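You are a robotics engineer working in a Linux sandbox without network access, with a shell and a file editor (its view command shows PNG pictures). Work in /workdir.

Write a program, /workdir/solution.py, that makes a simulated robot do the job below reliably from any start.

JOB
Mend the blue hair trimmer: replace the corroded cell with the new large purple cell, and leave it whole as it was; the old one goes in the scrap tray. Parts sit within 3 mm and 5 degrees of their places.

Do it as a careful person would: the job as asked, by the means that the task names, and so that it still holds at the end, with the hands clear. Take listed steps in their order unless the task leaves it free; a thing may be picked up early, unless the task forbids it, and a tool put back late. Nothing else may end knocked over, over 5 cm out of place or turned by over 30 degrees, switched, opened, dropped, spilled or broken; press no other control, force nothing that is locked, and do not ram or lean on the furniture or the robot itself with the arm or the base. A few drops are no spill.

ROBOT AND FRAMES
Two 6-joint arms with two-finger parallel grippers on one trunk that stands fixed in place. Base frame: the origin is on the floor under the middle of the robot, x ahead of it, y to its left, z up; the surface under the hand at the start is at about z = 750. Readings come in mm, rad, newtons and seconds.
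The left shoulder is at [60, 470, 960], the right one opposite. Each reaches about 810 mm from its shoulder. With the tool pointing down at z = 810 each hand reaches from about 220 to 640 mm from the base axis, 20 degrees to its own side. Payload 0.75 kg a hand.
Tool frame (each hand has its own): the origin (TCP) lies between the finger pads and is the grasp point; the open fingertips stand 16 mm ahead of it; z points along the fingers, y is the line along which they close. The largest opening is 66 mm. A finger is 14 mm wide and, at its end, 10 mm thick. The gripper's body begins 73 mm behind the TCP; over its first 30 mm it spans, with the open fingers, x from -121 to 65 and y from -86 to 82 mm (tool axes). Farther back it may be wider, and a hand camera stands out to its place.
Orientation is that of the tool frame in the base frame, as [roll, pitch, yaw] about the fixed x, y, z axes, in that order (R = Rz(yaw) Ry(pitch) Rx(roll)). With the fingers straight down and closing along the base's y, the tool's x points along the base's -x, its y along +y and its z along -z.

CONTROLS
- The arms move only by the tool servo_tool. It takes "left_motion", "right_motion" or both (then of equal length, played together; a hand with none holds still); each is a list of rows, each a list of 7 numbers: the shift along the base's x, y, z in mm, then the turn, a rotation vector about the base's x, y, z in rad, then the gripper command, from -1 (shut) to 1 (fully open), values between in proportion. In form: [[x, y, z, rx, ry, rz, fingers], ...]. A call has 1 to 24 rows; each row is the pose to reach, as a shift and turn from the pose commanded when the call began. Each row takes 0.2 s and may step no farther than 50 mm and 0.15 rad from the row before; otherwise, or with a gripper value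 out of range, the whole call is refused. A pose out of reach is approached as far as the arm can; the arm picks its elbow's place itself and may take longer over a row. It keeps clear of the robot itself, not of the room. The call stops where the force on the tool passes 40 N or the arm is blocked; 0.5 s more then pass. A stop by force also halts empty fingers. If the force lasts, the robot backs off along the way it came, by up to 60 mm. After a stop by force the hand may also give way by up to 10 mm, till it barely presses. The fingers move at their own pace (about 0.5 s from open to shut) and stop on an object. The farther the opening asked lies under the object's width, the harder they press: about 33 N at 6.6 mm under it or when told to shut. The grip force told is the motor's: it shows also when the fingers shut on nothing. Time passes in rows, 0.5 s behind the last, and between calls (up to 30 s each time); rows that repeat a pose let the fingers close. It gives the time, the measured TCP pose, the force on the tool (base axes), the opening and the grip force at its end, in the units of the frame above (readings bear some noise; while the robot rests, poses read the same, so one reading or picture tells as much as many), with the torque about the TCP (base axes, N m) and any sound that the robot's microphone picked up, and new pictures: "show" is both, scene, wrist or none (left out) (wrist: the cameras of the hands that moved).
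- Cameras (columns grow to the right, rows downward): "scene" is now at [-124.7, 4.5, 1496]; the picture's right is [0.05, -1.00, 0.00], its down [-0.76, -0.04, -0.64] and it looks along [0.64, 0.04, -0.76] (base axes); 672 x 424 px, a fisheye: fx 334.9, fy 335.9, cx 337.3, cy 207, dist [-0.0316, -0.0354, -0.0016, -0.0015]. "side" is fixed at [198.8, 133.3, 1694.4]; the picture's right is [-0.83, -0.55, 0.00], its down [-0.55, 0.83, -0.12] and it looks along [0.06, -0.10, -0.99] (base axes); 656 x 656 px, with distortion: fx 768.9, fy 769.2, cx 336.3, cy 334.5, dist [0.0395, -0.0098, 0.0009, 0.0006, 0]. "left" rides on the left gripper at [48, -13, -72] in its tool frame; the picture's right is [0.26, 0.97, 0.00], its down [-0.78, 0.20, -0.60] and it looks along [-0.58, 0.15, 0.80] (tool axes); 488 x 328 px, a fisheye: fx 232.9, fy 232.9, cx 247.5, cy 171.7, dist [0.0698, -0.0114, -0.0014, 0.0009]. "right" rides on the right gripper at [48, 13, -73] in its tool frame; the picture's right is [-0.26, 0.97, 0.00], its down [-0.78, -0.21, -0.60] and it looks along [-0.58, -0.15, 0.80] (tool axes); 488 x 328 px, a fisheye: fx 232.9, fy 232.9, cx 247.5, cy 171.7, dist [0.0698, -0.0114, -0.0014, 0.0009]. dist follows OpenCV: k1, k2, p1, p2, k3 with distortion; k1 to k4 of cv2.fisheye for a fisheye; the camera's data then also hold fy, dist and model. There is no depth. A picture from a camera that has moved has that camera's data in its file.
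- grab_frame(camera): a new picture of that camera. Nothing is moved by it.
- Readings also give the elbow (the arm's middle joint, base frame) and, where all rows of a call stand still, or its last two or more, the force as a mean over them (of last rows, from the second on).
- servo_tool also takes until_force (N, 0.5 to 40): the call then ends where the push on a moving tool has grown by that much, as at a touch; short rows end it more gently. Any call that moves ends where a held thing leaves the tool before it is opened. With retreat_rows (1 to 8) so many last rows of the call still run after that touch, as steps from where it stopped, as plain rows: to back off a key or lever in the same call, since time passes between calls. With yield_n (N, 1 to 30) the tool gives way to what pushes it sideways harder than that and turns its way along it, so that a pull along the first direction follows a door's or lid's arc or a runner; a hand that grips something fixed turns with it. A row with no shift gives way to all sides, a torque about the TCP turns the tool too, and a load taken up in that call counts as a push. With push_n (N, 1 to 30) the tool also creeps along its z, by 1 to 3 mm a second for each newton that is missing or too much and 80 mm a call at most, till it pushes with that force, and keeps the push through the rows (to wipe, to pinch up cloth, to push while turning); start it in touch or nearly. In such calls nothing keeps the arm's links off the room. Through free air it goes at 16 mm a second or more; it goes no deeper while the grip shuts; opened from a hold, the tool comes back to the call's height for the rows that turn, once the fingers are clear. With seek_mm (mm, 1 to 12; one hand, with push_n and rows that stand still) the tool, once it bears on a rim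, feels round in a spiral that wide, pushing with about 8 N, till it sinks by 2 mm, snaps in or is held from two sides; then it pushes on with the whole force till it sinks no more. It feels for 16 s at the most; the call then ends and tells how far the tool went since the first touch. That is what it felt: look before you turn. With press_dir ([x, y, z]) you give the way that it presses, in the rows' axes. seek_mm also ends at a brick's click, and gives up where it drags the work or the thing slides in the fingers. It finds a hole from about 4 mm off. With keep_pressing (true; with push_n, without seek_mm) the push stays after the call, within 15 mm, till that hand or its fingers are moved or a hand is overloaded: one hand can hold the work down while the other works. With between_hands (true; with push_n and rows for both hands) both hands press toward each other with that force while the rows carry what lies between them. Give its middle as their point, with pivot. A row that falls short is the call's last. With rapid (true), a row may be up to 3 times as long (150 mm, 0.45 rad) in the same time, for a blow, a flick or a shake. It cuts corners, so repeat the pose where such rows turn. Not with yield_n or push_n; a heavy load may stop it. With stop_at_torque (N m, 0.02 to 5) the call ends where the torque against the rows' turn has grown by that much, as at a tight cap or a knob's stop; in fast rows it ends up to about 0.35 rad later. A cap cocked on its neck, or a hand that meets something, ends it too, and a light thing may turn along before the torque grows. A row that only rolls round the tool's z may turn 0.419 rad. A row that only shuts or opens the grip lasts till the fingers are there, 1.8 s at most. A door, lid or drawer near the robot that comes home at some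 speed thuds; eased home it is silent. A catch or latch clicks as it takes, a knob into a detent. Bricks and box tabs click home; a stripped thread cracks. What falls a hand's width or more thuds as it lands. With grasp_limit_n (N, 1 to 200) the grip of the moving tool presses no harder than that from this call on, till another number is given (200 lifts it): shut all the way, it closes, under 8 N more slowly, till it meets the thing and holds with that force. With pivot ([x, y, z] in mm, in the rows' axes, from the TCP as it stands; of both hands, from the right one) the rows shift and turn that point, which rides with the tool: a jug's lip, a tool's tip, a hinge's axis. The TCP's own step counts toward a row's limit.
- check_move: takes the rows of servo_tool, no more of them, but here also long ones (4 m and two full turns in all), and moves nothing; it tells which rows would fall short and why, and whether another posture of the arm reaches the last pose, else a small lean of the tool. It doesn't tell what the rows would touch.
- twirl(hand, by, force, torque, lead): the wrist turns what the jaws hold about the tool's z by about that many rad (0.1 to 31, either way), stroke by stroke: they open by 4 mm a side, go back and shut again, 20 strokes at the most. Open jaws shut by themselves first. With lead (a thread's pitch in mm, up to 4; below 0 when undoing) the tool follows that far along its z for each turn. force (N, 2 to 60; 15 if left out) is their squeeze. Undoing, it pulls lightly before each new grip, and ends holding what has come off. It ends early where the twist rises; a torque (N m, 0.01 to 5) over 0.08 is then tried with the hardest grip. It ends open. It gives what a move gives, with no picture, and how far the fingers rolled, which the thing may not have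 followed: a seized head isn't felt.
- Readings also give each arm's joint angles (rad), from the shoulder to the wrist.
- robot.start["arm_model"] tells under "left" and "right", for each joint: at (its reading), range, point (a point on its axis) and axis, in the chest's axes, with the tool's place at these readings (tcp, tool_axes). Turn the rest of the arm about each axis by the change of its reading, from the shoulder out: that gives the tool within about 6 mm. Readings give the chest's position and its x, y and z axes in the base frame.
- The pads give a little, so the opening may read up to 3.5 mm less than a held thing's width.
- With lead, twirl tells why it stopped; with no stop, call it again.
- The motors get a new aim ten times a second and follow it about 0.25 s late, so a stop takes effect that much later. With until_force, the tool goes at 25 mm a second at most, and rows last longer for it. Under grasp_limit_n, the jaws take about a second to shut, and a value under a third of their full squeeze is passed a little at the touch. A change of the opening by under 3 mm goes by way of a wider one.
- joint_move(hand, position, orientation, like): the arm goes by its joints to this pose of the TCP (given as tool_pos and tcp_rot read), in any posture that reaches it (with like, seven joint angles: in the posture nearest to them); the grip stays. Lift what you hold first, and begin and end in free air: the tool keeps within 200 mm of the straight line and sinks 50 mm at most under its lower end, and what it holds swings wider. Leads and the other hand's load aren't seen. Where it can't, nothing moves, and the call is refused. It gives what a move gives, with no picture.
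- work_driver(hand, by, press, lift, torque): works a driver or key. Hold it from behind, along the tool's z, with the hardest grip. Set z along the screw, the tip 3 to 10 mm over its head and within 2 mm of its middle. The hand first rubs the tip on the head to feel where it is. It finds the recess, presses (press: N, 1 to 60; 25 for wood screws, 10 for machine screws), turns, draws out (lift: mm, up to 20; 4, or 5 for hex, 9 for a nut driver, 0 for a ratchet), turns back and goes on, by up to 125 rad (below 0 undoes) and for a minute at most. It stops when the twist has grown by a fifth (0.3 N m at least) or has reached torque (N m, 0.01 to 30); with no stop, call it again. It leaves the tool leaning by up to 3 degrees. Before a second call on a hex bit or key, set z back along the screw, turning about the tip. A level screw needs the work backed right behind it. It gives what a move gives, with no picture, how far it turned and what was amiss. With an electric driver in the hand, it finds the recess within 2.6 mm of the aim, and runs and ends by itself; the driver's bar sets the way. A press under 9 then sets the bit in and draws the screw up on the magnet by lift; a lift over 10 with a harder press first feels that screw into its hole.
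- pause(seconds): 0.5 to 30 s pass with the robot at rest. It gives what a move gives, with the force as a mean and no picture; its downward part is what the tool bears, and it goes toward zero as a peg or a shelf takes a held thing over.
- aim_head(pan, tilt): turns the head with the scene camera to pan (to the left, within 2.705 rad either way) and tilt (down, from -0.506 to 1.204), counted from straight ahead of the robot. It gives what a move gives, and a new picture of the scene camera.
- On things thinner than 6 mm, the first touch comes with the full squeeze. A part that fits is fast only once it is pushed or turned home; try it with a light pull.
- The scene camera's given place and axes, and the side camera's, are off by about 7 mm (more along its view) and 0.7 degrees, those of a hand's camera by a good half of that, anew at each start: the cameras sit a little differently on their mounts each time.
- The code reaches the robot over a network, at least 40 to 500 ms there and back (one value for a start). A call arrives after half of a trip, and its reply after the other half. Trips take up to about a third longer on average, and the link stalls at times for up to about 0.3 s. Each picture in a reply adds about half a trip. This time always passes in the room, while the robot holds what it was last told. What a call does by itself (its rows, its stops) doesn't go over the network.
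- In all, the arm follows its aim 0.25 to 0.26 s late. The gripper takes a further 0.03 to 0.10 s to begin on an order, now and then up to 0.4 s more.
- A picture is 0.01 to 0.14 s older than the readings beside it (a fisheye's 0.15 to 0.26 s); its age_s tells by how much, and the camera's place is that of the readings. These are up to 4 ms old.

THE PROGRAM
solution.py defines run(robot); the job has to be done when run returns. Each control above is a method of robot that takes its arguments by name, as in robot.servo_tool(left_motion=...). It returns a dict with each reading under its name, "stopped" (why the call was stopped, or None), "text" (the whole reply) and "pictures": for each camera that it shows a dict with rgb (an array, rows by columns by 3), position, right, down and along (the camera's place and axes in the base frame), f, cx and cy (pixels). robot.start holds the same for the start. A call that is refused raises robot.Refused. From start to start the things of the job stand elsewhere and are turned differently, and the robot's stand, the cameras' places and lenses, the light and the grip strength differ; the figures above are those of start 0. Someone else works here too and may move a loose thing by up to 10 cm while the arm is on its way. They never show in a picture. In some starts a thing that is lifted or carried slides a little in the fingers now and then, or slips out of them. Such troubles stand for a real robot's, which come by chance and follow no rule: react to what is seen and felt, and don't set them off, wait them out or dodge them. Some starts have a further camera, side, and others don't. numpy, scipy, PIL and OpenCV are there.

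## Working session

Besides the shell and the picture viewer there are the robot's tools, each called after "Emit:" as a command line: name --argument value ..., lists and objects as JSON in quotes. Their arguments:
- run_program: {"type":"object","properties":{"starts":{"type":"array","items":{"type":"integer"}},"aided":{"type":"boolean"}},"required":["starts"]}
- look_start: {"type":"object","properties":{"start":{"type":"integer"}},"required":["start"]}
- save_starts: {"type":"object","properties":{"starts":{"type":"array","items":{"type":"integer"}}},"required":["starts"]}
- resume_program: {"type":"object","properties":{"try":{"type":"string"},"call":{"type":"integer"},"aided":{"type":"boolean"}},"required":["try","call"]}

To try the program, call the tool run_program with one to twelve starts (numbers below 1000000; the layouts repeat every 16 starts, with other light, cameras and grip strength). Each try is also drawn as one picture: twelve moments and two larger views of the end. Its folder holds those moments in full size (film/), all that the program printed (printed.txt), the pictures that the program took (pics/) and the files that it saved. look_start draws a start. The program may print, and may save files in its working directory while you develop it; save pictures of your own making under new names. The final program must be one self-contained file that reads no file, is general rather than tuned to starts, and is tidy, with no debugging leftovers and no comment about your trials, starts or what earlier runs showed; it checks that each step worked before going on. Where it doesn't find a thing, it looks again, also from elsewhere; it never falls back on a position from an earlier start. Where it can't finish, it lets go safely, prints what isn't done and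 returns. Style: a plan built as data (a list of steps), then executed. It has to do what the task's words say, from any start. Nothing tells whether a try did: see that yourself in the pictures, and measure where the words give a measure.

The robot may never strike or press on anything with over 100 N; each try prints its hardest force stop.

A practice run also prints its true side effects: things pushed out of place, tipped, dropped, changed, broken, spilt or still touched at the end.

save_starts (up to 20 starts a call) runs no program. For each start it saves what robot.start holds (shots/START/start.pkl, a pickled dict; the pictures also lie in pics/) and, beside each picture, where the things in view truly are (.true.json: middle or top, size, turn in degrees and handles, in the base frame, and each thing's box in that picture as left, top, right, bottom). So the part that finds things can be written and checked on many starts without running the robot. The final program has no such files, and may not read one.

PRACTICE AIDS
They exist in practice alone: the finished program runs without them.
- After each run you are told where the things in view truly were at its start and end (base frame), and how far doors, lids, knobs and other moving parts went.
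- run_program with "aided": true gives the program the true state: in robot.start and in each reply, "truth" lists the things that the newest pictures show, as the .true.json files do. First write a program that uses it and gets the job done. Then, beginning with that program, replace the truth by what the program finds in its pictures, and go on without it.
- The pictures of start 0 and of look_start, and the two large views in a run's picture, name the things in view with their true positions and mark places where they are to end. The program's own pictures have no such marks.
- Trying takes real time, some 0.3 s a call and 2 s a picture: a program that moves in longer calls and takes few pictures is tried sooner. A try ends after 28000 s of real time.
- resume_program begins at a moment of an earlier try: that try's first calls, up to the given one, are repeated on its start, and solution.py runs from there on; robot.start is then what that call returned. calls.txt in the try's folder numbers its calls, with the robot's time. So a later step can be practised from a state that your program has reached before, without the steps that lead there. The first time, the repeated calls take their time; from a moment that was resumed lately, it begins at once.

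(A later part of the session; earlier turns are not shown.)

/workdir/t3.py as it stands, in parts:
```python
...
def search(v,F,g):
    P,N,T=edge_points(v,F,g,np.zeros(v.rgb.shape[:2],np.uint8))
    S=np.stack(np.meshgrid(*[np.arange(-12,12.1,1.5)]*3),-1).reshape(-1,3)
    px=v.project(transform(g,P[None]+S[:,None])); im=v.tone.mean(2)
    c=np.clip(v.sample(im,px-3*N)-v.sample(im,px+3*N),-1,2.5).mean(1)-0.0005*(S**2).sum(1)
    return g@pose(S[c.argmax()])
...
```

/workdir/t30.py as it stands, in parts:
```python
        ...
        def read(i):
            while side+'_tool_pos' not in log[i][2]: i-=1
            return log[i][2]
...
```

Emit:
run_program --starts '[49,50,51,52,55,57,58,59]' --aided true

```text
start 49: the program ran to its end; ended at 796 s after 612 calls; force stops 0; side effects: none; picture: runs/039_start49/film.png
truly, at the start (base frame, mm): large trimmer shell middle [475.0, 71.0, 764.0], turned -90.0 degrees; large purple cell middle [374.0, 96.0, 759.0], turned 171.0 degrees; blue trimmer cover middle [475.0, 54.0, 769.0], turned -90.0 degrees; scrap tray top [380.0, -185.0, 754.0], turned -90.0 degrees; scrap tray middle [380.0, -185.0, 762.0], turned -90.0 degrees; new parts tray middle [375.0, 220.0, 756.0], turned -90.0 degrees; flux brush middle [568.0, -253.0, 754.0], turned -92.0 degrees; battery cell middle [605.0, -80.0, 759.0], turned 180.0 degrees; battery cell middle [605.0, -38.0, 759.0], turned 180.0 degrees; spare cell tray middle [605.0, -40.0, 754.0], turned 90.0 degrees; brass wool pot middle [634.0, -168.0, 766.0], turned 90.0 degrees; battery cell middle [605.0, 4.0, 759.0], turned 180.0 degrees; flux tin lid middle [634.0, -248.0, 768.0], turned 90.0 degrees; flux tin middle [634.0, -248.0, 761.0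], turned 90.0 degrees; cell charger plug middle [625.0, 327.0, 806.0], turned 0.0 degrees; cell charger cord middle [634.0, 235.0, 757.0]
truly, at the end (base frame, mm): large trimmer shell middle [447.0, 57.0, 764.0], turned -113.0 degrees; large purple cell middle [374.0, 96.0, 759.0], turned 171.0 degrees; blue trimmer cover middle [436.0, 43.0, 769.0], turned -113.0 degrees; scrap tray top [380.0, -185.0, 754.0], turned -90.0 degrees; battery cell middle [605.0, 4.0, 759.0], turned 180.0 degrees; new parts tray middle [375.0, 220.0, 756.0], turned -90.0 degrees; battery cell middle [605.0, -38.0, 759.0], turned 180.0 degrees; spare cell tray middle [605.0, -40.0, 754.0], turned 90.0 degrees; battery cell middle [605.0, -80.0, 759.0], turned 180.0 degrees; charger button middle [658.0, 120.0, 775.0], slid to -0.0 (shut 0.0, open 1.0); cell charger middle [670.0, 90.0, 768.0], turned -90.0 degrees; scrap tray middle [380.0, -185.0, 762.0], turned -90.0 degrees; cell charger spring contact middle [687.0, 112.0, 780.0], slid to -0.6 (shut -1.0, open 2.0); cell charger cord middle [634.0, 235.0, 757.0]; brass wool pot middle [634.0, -168.0, 766.0], turned 90.0 degrees; cell tester middle [725.0, -35.0, 764.0], turned -90.0 degrees
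truly, parts that move: contact cleaner nozzle slides from 0 (shut) to 3 (open) mm: -0 at the start, -0 to -0 on the way, -0 at the end; charger button slides from 0 (shut) to 1 (open) mm: -0 at the start, -0 to -0 on the way, -0 at the end; cell charger spring contact slides from -1 (shut) to 2 (open) mm: -0.6 at the start, -0.6 to -0.6 on the way, -0.6 at the end; cell tester spring contact slides from -1 (shut) to 2 (open) mm: -0.6 at the start, -0.6 to -0.6 on the way, -0.6 at the end; soldering iron button slides from 0 (shut) to 1 (open) mm: -0 at the start, -0 to -0 on the way, -0 at the end
Done fit l cam 14 dy 2.25 n 1 -> NO
Done fit l cam 14 dy 1.5 n 1 -> NO
Done fit l cam 14 dy -1.5 n 1 -> hand
Done fit l cam 14 dy 3.0 n 1 -> hand
Done fit r cam 11 dy -2.25 n 1 -> NO
END calls 612 t 795.6 real 1270 cpu 64

start 50: the program ran to its end; ended at 909 s after 514 calls; force stops 0; side effects: none; picture: runs/039_start50/film.png
truly, at the start (base frame, mm): large trimmer shell middle [459.0, 29.0, 764.0], turned -10.0 degrees; large purple cell middle [370.0, 303.0, 759.0], turned -55.0 degrees; blue trimmer cover middle [476.0, 26.0, 769.0], turned -10.0 degrees; scrap tray top [430.0, -185.0, 754.0], turned -90.0 degrees; scrap tray middle [430.0, -185.0, 762.0], turned -90.0 degrees; new parts tray middle [425.0, 220.0, 756.0], turned -90.0 degrees; battery cell middle [655.0, -80.0, 759.0], turned 180.0 degrees; battery cell middle [655.0, -38.0, 759.0], turned 180.0 degrees; spare cell tray middle [655.0, -40.0, 754.0], turned 90.0 degrees; battery cell middle [655.0, 4.0, 759.0], turned 180.0 degrees; flux brush middle [618.0, -253.0, 754.0], turned -92.0 degrees; brass wool pot middle [684.0, -168.0, 766.0], turned 90.0 degrees
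truly, at the end (base frame, mm): large trimmer shell middle [394.0, 25.0, 764.0], turned -102.0 degrees; large trimmer motor middle [400.0, 56.0, 763.0], turned -102.0 degrees; switch board middle [393.0, 22.0, 764.0], turned -102.0 degrees; large purple cell middle [370.0, 303.0, 759.0], turned -55.0 degrees; blue trimmer cover middle [394.0, 7.0, 769.0], turned -102.0 degrees; corroded cell middle [382.0, -27.0, 763.0], turned -102.0 degrees; scrap tray top [430.0, -185.0, 754.0], turned -90.0 degrees; scrap tray middle [430.0, -185.0, 762.0], turned -90.0 degrees; new parts tray middle [425.0, 220.0, 756.0], turned -90.0 degrees; battery cell middle [655.0, -38.0, 759.0], turned 180.0 degrees; battery cell middle [655.0, 4.0, 759.0], turned 180.0 degrees; spare cell tray middle [655.0, -40.0, 754.0], turned 90.0 degrees; battery cell middle [655.0, -80.0, 759.0], turned 180.0 degrees; flux brush middle [618.0, -253.0, 754.0], turned -92.0 degrees; brass wool pot middle [684.0, -168.0, 766.0], turned 90.0 degrees; charger button middle [708.0, 120.0, 775.0], slid to -0.0 (shut 0.0, open 1.0)
truly, parts that move: contact cleaner nozzle slides from 0 (shut) to 3 (open) mm: -0 at the start, -0 to -0 on the way, -0 at the end; charger button slides from 0 (shut) to 1 (open) mm: -0 at the start, -0 to -0 on the way, -0 at the end; soldering iron button slides from 0 (shut) to 1 (open) mm: -0 at the start, -0 to -0 on the way, -0 at the end; cell charger spring contact slides from -1 (shut) to 2 (open) mm: -0.6 at the start, -0.6 to -0.6 on the way, -0.6 at the end
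Done fit r cam 15 dy -1.5 n 1 -> hand
Trouble: stopped in row 7 (right hand): the held thing left the tool; the commanded pose is now the measured o
Trouble: the left arm fell short x2
Done fit l cam 8 dy -2.25 n 1 -> hand
Trouble: drill stopped in row 2 (left hand): the held thing left the tool; the commanded pose is now the measu
Trouble: drill stopped in row 6 (right hand): the held thing left the tool; the commanded pose is now the meas
Done fit r cam 15 dy 3.0 n 1 -> NO
END calls 514 t 908.4 real 1319 cpu 93

start 51: the program ran to its end; ended at 736 s after 544 calls; force stops 0; side effects: none; picture: runs/039_start51/film.png
truly, at the start (base frame, mm): large trimmer shell middle [363.0, 41.0, 764.0], turned -57.0 degrees; large purple cell middle [230.0, 123.0, 759.0], turned 3.0 degrees; blue trimmer cover middle [373.0, 27.0, 769.0], turned -57.0 degrees; scrap tray top [280.0, -185.0, 754.0], turned -90.0 degrees; new parts tray middle [275.0, 220.0, 756.0], turned -90.0 degrees; charger button middle [558.0, 120.0, 775.0], slid to -0.0 (shut 0.0, open 1.0); cell charger cord middle [534.0, 235.0, 757.0]; cell charger plug middle [525.0, 327.0, 806.0], turned 0.0 degrees; cell charger spring contact middle [587.0, 112.0, 780.0], slid to -0.6 (shut -1.0, open 2.0); battery cell middle [505.0, 4.0, 759.0], turned 180.0 degrees; cell charger middle [570.0, 90.0, 768.0], turned -90.0 degrees; scrap tray middle [280.0, -185.0, 762.0], turned -90.0 degrees; battery cell middle [505.0, -80.0, 759.0], turned 180.0 degrees; battery cell middle [505.0, -38.0, 759.0], turned 180.0 degrees; spare cell tray middle [505.0, -40.0, 754.0], turned 90.0 degrees; brass wool pot middle [534.0, -168.0, 766.0], turned 90.0 degrees
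truly, at the end (base frame, mm): large trimmer shell middle [390.0, -75.0, 764.0], turned -83.0 degrees; large purple cell middle [230.0, 123.0, 759.0], turned 3.0 degrees; blue trimmer cover middle [392.0, -92.0, 769.0], turned -83.0 degrees; scrap tray top [280.0, -185.0, 754.0], turned -90.0 degrees; battery cell middle [505.0, -80.0, 759.0], turned 180.0 degrees; battery cell middle [505.0, -38.0, 759.0], turned 180.0 degrees; spare cell tray middle [505.0, -40.0, 754.0], turned 90.0 degrees; scrap tray middle [280.0, -185.0, 762.0], turned -90.0 degrees; brass wool pot middle [534.0, -168.0, 766.0], turned 90.0 degrees; battery cell middle [505.0, 4.0, 759.0], turned 180.0 degrees; flux brush middle [468.0, -253.0, 754.0], turned -92.0 degrees; flux tin lid middle [534.0, -248.0, 768.0], turned 90.0 degrees; flux tin middle [534.0, -248.0, 761.0], turned 90.0 degrees; cordless soldering iron middle [604.0, -200.0, 784.0], turned 90.0 degrees; cell tester middle [625.0, -35.0, 764.0], turned -90.0 degrees; cell charger middle [570.0, 90.0, 768.0], turned -90.0 degrees
truly, parts that move: charger button slides from 0 (shut) to 1 (open) mm: -0 at the start, -0 to -0 on the way, -0 at the end; cell charger spring contact slides from -1 (shut) to 2 (open) mm: -0.6 at the start, -0.6 to -0.6 on the way, -0.6 at the end; contact cleaner nozzle slides from 0 (shut) to 3 (open) mm: -0 at the start, -0 to -0 on the way, -0 at the end; cell tester spring contact slides from -1 (shut) to 2 (open) mm: -0.6 at the start, -0.6 to -0.6 on the way, -0.6 at the end; soldering iron button slides from 0 (shut) to 1 (open) mm: -0 at the start, -0 to -0 on the way, -0 at the end
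Done fit r cam 13 dy 3.0 n 1 -> tips
Done fit r cam 13 dy 1.5 n 1 -> hand
Done fit r cam 12 dy -1.5 n 1 -> NO
Done fit r cam 12 dy 2.25 n 1 -> hand
Done fit r cam 13 dy -2.25 n 1 -> hand
END calls 544 t 735.8 real 1277 cpu 98

start 52: the program ran to its end; ended at 863 s after 589 calls; force stops 0; side effects: none; picture: runs/039_start52/film.png
truly, at the start (base frame, mm): large trimmer shell middle [353.0, 22.0, 764.0], turned -104.0 degrees; large purple cell middle [251.0, -60.0, 759.0], turned 76.0 degrees; blue trimmer cover middle [349.0, 5.0, 769.0], turned -104.0 degrees; scrap tray top [280.0, -185.0, 754.0], turned -90.0 degrees; scrap tray middle [280.0, -185.0, 762.0], turned -90.0 degrees; flux brush middle [468.0, -253.0, 754.0], turned -92.0 degrees; brass wool pot middle [534.0, -168.0, 766.0], turned 90.0 degrees; flux tin lid middle [534.0, -248.0, 768.0], turned 90.0 degrees; flux tin middle [534.0, -248.0, 761.0], turned 90.0 degrees; battery cell middle [505.0, -80.0, 759.0], turned 180.0 degrees; battery cell middle [505.0, -38.0, 759.0], turned 180.0 degrees; spare cell tray middle [505.0, -40.0, 754.0], turned 90.0 degrees; cordless soldering iron middle [604.0, -200.0, 784.0], turned 90.0 degrees; new parts tray middle [275.0, 220.0, 756.0], turned -90.0 degrees; computer mouse middle [535.0, -350.0, 772.0], turned 174.0 degrees; soldering iron stand middle [604.0, -228.0, 770.0], turned 90.0 degrees
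truly, at the end (base frame, mm): large trimmer shell middle [345.0, 70.0, 764.0], turned -98.0 degrees; large purple cell middle [251.0, -60.0, 759.0], turned 76.0 degrees; blue trimmer cover middle [336.0, 53.0, 769.0], turned -100.0 degrees; scrap tray top [280.0, -185.0, 754.0], turned -90.0 degrees; battery cell middle [505.0, 4.0, 759.0], turned 180.0 degrees; battery cell middle [505.0, -38.0, 759.0], turned 180.0 degrees; spare cell tray middle [505.0, -40.0, 754.0], turned 90.0 degrees; new parts tray middle [275.0, 220.0, 756.0], turned -90.0 degrees; scrap tray middle [280.0, -185.0, 762.0], turned -90.0 degrees; charger button middle [558.0, 120.0, 775.0], slid to -0.0 (shut 0.0, open 1.0); cell charger middle [570.0, 90.0, 768.0], turned -90.0 degrees; cell charger spring contact middle [587.0, 112.0, 780.0], slid to -0.6 (shut -1.0, open 2.0); stubby screwdriver middle [468.0, -410.0, 766.0], turned 95.0 degrees; contact cleaner nozzle middle [534.0, -516.0, 964.0], slid to -0.0 (shut 0.0, open 3.0); brass wool pot middle [534.0, -168.0, 766.0], turned 90.0 degrees; cell charger cord middle [534.0, 235.0, 757.0]
truly, parts that move: contact cleaner nozzle slides from 0 (shut) to 3 (open) mm: -0 at the start, -0 to -0 on the way, -0 at the end; charger button slides from 0 (shut) to 1 (open) mm: -0 at the start, -0 to -0 on the way, -0 at the end; cell charger spring contact slides from -1 (shut) to 2 (open) mm: -0.6 at the start, -0.6 to -0.6 on the way, -0.6 at the end; combination pliers handle turns from 0 (shut) to 28 (open) degrees: 0 at the start, 0 to 0 on the way, 0 at the end; cell tester spring contact slides from -1 (shut) to 2 (open) mm: -0.6 at the start, -0.6 to -0.6 on the way, -0.6 at the end; soldering iron button slides from 0 (shut)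 to 1 (open) mm: -0 at the start, -0 to -0 on the way, -0 at the end
Done fit r cam 11 dy 2.25 n 1 -> hand
Done fit r cam -10 dy 3.0 n 1 -> NO
Done fit r cam -10 dy 1.5 n 1 -> tips
Done fit r cam -9 dy -3.0 n 1 -> NO
Done fit r cam 13 dy -2.25 n 1 -> NO
END calls 589 t 863.0 real 1427 cpu 108

start 55: the program ran to its end; ended at 958 s after 626 calls; force stops 0; side effects: none; picture: runs/039_start55/film.png
truly, at the start (base frame, mm): large trimmer shell middle [357.0, 77.0, 764.0], turned -127.0 degrees; large purple cell middle [329.0, 199.0, 759.0], turned 11.0 degrees; blue trimmer cover middle [347.0, 63.0, 769.0], turned -127.0 degrees; scrap tray top [330.0, -135.0, 754.0], turned -90.0 degrees; cell charger plug middle [575.0, 377.0, 806.0], turned 0.0 degrees; scrap tray middle [330.0, -135.0, 762.0], turned -90.0 degrees; cell charger cord middle [584.0, 285.0, 757.0]; new parts tray middle [325.0, 270.0, 756.0], turned -90.0 degrees; battery cell middle [555.0, -30.0, 759.0], turned 180.0 degrees; charger button middle [608.0, 170.0, 775.0], slid to -0.0 (shut 0.0, open 1.0); flux brush middle [518.0, -203.0, 754.0], turned -92.0 degrees; battery cell middle [555.0, 12.0, 759.0], turned 180.0 degrees; spare cell tray middle [555.0, 10.0, 754.0], turned 90.0 degrees; brass wool pot middle [584.0, -118.0, 766.0], turned 90.0 degrees; battery cell middle [555.0, 54.0, 759.0], turned 180.0 degrees; cell charger middle [620.0, 140.0, 768.0], turned -90.0 degrees
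truly, at the end (base frame, mm): large trimmer shell middle [309.0, 58.0, 764.0], turned -100.0 degrees; large purple cell middle [329.0, 199.0, 759.0], turned 11.0 degrees; blue trimmer cover middle [306.0, 41.0, 769.0], turned -100.0 degrees; scrap tray top [330.0, -135.0, 754.0], turned -90.0 degrees; scrap tray middle [330.0, -135.0, 762.0], turned -90.0 degrees; new parts tray middle [325.0, 270.0, 756.0], turned -90.0 degrees; battery cell middle [555.0, 12.0, 759.0], turned 180.0 degrees; battery cell middle [555.0, 54.0, 759.0], turned 180.0 degrees; spare cell tray middle [555.0, 10.0, 754.0], turned 90.0 degrees; battery cell middle [555.0, -30.0, 759.0], turned 180.0 degrees; brass wool pot middle [584.0, -118.0, 766.0], turned 90.0 degrees; cell charger plug middle [575.0, 377.0, 806.0], turned 0.0 degrees; charger button middle [608.0, 170.0, 775.0], slid to -0.0 (shut 0.0, open 1.0); cell charger middle [620.0, 140.0, 768.0], turned -90.0 degrees; flux tin lid middle [584.0, -198.0, 768.0], turned 90.0 degrees; flux tin middle [584.0, -198.0, 761.0], turned 90.0 degrees
truly, parts that move: charger button slides from 0 (shut) to 1 (open) mm: -0 at the start, -0 to -0 on the way, -0 at the end; soldering iron button slides from 0 (shut) to 1 (open) mm: -0 at the start, -0 to -0 on the way, -0 at the end; contact cleaner nozzle slides from 0 (shut) to 3 (open) mm: -0 at the start, -0 to -0 on the way, -0 at the end; cell charger spring contact slides from -1 (shut) to 2 (open) mm: -0.6 at the start, -0.6 to -0.6 on the way, -0.6 at the end
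Done fit r cam 18 dy 3.0 n 1 -> NO
Done fit l cam 12 dy -1.5 n 1 -> hand
Done fit r cam 17 dy -2.25 n 1 -> NO
Done fit r cam 19 dy 1.5 n 1 -> tips
Done fit r cam 18 dy 2.25 n 1 -> hand
END calls 626 t 957.2 real 1542 cpu 91

start 57: the program ran to its end; ended at 729 s after 430 calls; force stops 0; side effects: none; picture: runs/039_start57/film.png
truly, at the start (base frame, mm): large trimmer shell middle [387.0, -55.0, 764.0], turned -168.0 degrees; large purple cell middle [318.0, 45.0, 759.0], turned 77.0 degrees; blue trimmer cover middle [370.0, -59.0, 769.0], turned -168.0 degrees; scrap tray top [380.0, -235.0, 754.0], turned -90.0 degrees; scrap tray middle [380.0, -235.0, 762.0], turned -90.0 degrees; new parts tray middle [375.0, 170.0, 756.0], turned -90.0 degrees; flux brush middle [568.0, -303.0, 754.0], turned -92.0 degrees; battery cell middle [605.0, -130.0, 759.0], turned -180.0 degrees; brass wool pot middle [634.0, -218.0, 766.0], turned 90.0 degrees; flux tin lid middle [634.0, -298.0, 768.0], turned 90.0 degrees; flux tin middle [634.0, -298.0, 761.0], turned 90.0 degrees; battery cell middle [605.0, -88.0, 759.0], turned -180.0 degrees; spare cell tray middle [605.0, -90.0, 754.0], turned 90.0 degrees; battery cell middle [605.0, -46.0, 759.0], turned -180.0 degrees; cell charger plug middle [625.0, 277.0, 806.0], turned 0.0 degrees; stubby screwdriver middle [568.0, -460.0, 766.0], turned 95.0 degrees
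truly, at the end (base frame, mm): large trimmer shell middle [395.0, 5.0, 764.0], turned -110.0 degrees; large trimmer motor middle [406.0, 35.0, 763.0], turned -110.0 degrees; switch board middle [394.0, 2.0, 764.0], turned -110.0 degrees; large purple cell middle [318.0, 45.0, 759.0], turned 77.0 degrees; blue trimmer cover middle [414.0, -62.0, 765.0], turned 73.0 degrees; corroded cell middle [377.0, -45.0, 763.0], turned -110.0 degrees; scrap tray top [380.0, -235.0, 754.0], turned -90.0 degrees; scrap tray middle [380.0, -235.0, 762.0], turned -90.0 degrees; battery cell middle [605.0, -88.0, 759.0], turned -180.0 degrees; spare cell tray middle [605.0, -90.0, 754.0], turned 90.0 degrees; battery cell middle [605.0, -46.0, 759.0], turned -180.0 degrees; battery cell middle [605.0, -130.0, 759.0], turned -180.0 degrees; new parts tray middle [375.0, 170.0, 756.0], turned -90.0 degrees; flux brush middle [568.0, -303.0, 754.0], turned -92.0 degrees; cell charger middle [670.0, 40.0, 768.0], turned -90.0 degrees; cell tester middle [725.0, -85.0, 764.0], turned -90.0 degrees
truly, parts that move: contact cleaner nozzle slides from 0 (shut) to 3 (open) mm: -0 at the start, -0 to -0 on the way, -0 at the end; charger button slides from 0 (shut) to 1 (open) mm: -0 at the start, -0 to -0 on the way, -0 at the end; cell charger spring contact slides from -1 (shut) to 2 (open) mm: -0.6 at the start, -0.6 to -0.6 on the way, -0.6 at the end
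Done fit r cam 11 dy -3.0 n 1 -> NO
Done fit r cam 10 dy 3.0 n 1 -> NO
Trouble: the trimmer lies elsewhere
Trouble: a pose is out of reach
Trouble: the trimmer isn't where it was
Trouble: the fingers don't get round the trimmer x2
Trouble: the trimmer lies elsewhere x3
Trouble: the fingers don't get round the trimmer
END calls 430 t 729.4 real 1102 cpu 132

start 58: the program ran to its end; ended at 1145 s after 685 calls; force stops 0; side effects: none; picture: runs/039_start58/film.png
truly, at the start (base frame, mm): large trimmer shell middle [396.0, -44.0, 764.0], turned -129.0 degrees; large purple cell middle [278.0, 6.0, 759.0], turned -82.0 degrees; blue trimmer cover middle [385.0, -58.0, 769.0], turned -129.0 degrees; scrap tray top [330.0, -235.0, 754.0], turned -90.0 degrees; scrap tray middle [330.0, -235.0, 762.0], turned -90.0 degrees; flux brush middle [518.0, -303.0, 754.0], turned -92.0 degrees; flux tin lid middle [584.0, -298.0, 768.0], turned 90.0 degrees; new parts tray middle [325.0, 170.0, 756.0], turned -90.0 degrees; flux tin middle [584.0, -298.0, 761.0], turned 90.0 degrees; brass wool pot middle [584.0, -218.0, 766.0], turned 90.0 degrees; computer mouse middle [585.0, -400.0, 772.0], turned 174.0 degrees; battery cell middle [555.0, -130.0, 759.0], turned 180.0 degrees; stubby screwdriver middle [518.0, -460.0, 766.0], turned 95.0 degrees; contact cleaner nozzle middle [584.0, -566.0, 964.0], slid to -0.0 (shut 0.0, open 3.0); cordless soldering iron middle [654.0, -250.0, 784.0], turned 90.0 degrees; battery cell middle [555.0, -88.0, 759.0], turned 180.0 degrees
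truly, at the end (base frame, mm): large trimmer shell middle [369.0, 25.0, 764.0], turned -101.0 degrees; large purple cell middle [278.0, 6.0, 759.0], turned -82.0 degrees; blue trimmer cover middle [361.0, 9.0, 769.0], turned -101.0 degrees; scrap tray top [330.0, -235.0, 754.0], turned -90.0 degrees; battery cell middle [555.0, -46.0, 759.0], turned 180.0 degrees; new parts tray middle [325.0, 170.0, 756.0], turned -90.0 degrees; battery cell middle [555.0, -88.0, 759.0], turned 180.0 degrees; spare cell tray middle [555.0, -90.0, 754.0], turned 90.0 degrees; scrap tray middle [330.0, -235.0, 762.0], turned -90.0 degrees; battery cell middle [555.0, -130.0, 759.0], turned 180.0 degrees; charger button middle [608.0, 70.0, 775.0], slid to -0.0 (shut 0.0, open 1.0); cell charger middle [620.0, 40.0, 768.0], turned -90.0 degrees; cell charger spring contact middle [637.0, 62.0, 780.0], slid to -0.6 (shut -1.0, open 2.0); brass wool pot middle [584.0, -218.0, 766.0], turned 90.0 degrees; cell charger cord middle [584.0, 185.0, 757.0]; flux brush middle [518.0, -303.0, 754.0], turned -92.0 degrees
truly, parts that move: contact cleaner nozzle slides from 0 (shut) to 3 (open) mm: -0 at the start, -0 to -0 on the way, -0 at the end; charger button slides from 0 (shut) to 1 (open) mm: -0 at the start, -0 to -0 on the way, -0 at the end; cell charger spring contact slides from -1 (shut) to 2 (open) mm: -0.6 at the start, -0.6 to -0.6 on the way, -0.6 at the end; soldering iron button slides from 0 (shut) to 1 (open) mm: -0 at the start, -0 to -0 on the way, -0 at the end
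Trouble: stopped in row 6 (right hand): the held thing left the tool; the commanded pose is now the measured o
Done fit r cam 17 dy -2.25 n 1 -> NO
Done fit r cam 18 dy 1.5 n 1 -> hand
Done fit r cam 18 dy 3.0 n 1 -> NO
Done fit r cam 16 dy -1.5 n 1 -> NO
Trouble: the fingers didn't close on the trimmer
Done fit r cam 18 dy -3.0 n 1 -> NO
END calls 685 t 1144.0 real 1837 cpu 115

start 59: the program ran to its end; ended at 1060 s after 612 calls; force stops 0; side effects: none; picture: runs/039_start59/film.png
truly, at the start (base frame, mm): large trimmer shell middle [487.0, 88.0, 764.0], turned -133.0 degrees; large purple cell middle [556.0, 223.0, 759.0], turned 82.0 degrees; blue trimmer cover middle [476.0, 75.0, 769.0], turned -133.0 degrees; scrap tray top [430.0, -85.0, 754.0], turned -90.0 degrees; new parts tray middle [425.0, 320.0, 756.0], turned -90.0 degrees; scrap tray middle [430.0, -85.0, 762.0], turned -90.0 degrees; flux brush middle [618.0, -153.0, 754.0], turned -92.0 degrees; battery cell middle [655.0, 104.0, 759.0], turned -180.0 degrees; cell charger plug middle [675.0, 427.0, 806.0], turned 0.0 degrees; charger button middle [708.0, 220.0, 775.0], slid to -0.0 (shut 0.0, open 1.0); battery cell middle [655.0, 62.0, 759.0], turned -180.0 degrees; cell charger cord middle [684.0, 335.0, 757.0]; flux tin lid middle [684.0, -148.0, 768.0], turned 90.0 degrees; battery cell middle [655.0, 20.0, 759.0], turned -180.0 degrees; spare cell tray middle [655.0, 60.0, 754.0], turned 90.0 degrees; brass wool pot middle [684.0, -68.0, 766.0], turned 90.0 degrees
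truly, at the end (base frame, mm): large trimmer shell middle [370.0, 77.0, 764.0], turned -109.0 degrees; large purple cell middle [556.0, 223.0, 759.0], turned 82.0 degrees; blue trimmer cover middle [365.0, 60.0, 769.0], turned -109.0 degrees; scrap tray top [430.0, -85.0, 754.0], turned -90.0 degrees; scrap tray middle [430.0, -85.0, 762.0], turned -90.0 degrees; battery cell middle [655.0, 20.0, 759.0], turned -180.0 degrees; new parts tray middle [425.0, 320.0, 756.0], turned -90.0 degrees; battery cell middle [655.0, 62.0, 759.0], turned -180.0 degrees; spare cell tray middle [655.0, 60.0, 754.0], turned 90.0 degrees; battery cell middle [655.0, 104.0, 759.0], turned -180.0 degrees; flux brush middle [618.0, -153.0, 754.0], turned -92.0 degrees; brass wool pot middle [684.0, -68.0, 766.0], turned 90.0 degrees; flux tin lid middle [684.0, -148.0, 768.0], turned 90.0 degrees; flux tin middle [684.0, -148.0, 761.0], turned 90.0 degrees; charger button middle [708.0, 220.0, 775.0], slid to -0.0 (shut 0.0, open 1.0); cell charger middle [720.0, 190.0, 768.0], turned -90.0 degrees
truly, parts that move: charger button slides from 0 (shut) to 1 (open) mm: -0 at the start, -0 to -0 on the way, -0 at the end; contact cleaner nozzle slides from 0 (shut) to 3 (open) mm: -0 at the start, -0 to -0 on the way, -0 at the end; soldering iron button slides from 0 (shut) to 1 (open) mm: -0 at the start, -0 to -0 on the way, -0 at the end; combination pliers handle turns from 0 (shut) to 28 (open) degrees: 0 at the start, 0 to 0 on the way, 0 at the end
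Done fit r cam 11 dy -1.5 n 1 -> hand
Done fit r cam 13 dy 1.5 n 1 -> tips
Done fit r cam 13 dy -2.25 n 1 -> hand
Done fit r cam 13 dy 2.25 n 1 -> hand
Trouble: stopped in row 9 (right hand): the held thing left the tool; the commanded pose is now the measured o
Done fit l cam -12 dy -3.0 n 1 -> tips
END calls 612 t 1058.7 real 1624 cpu 74
```

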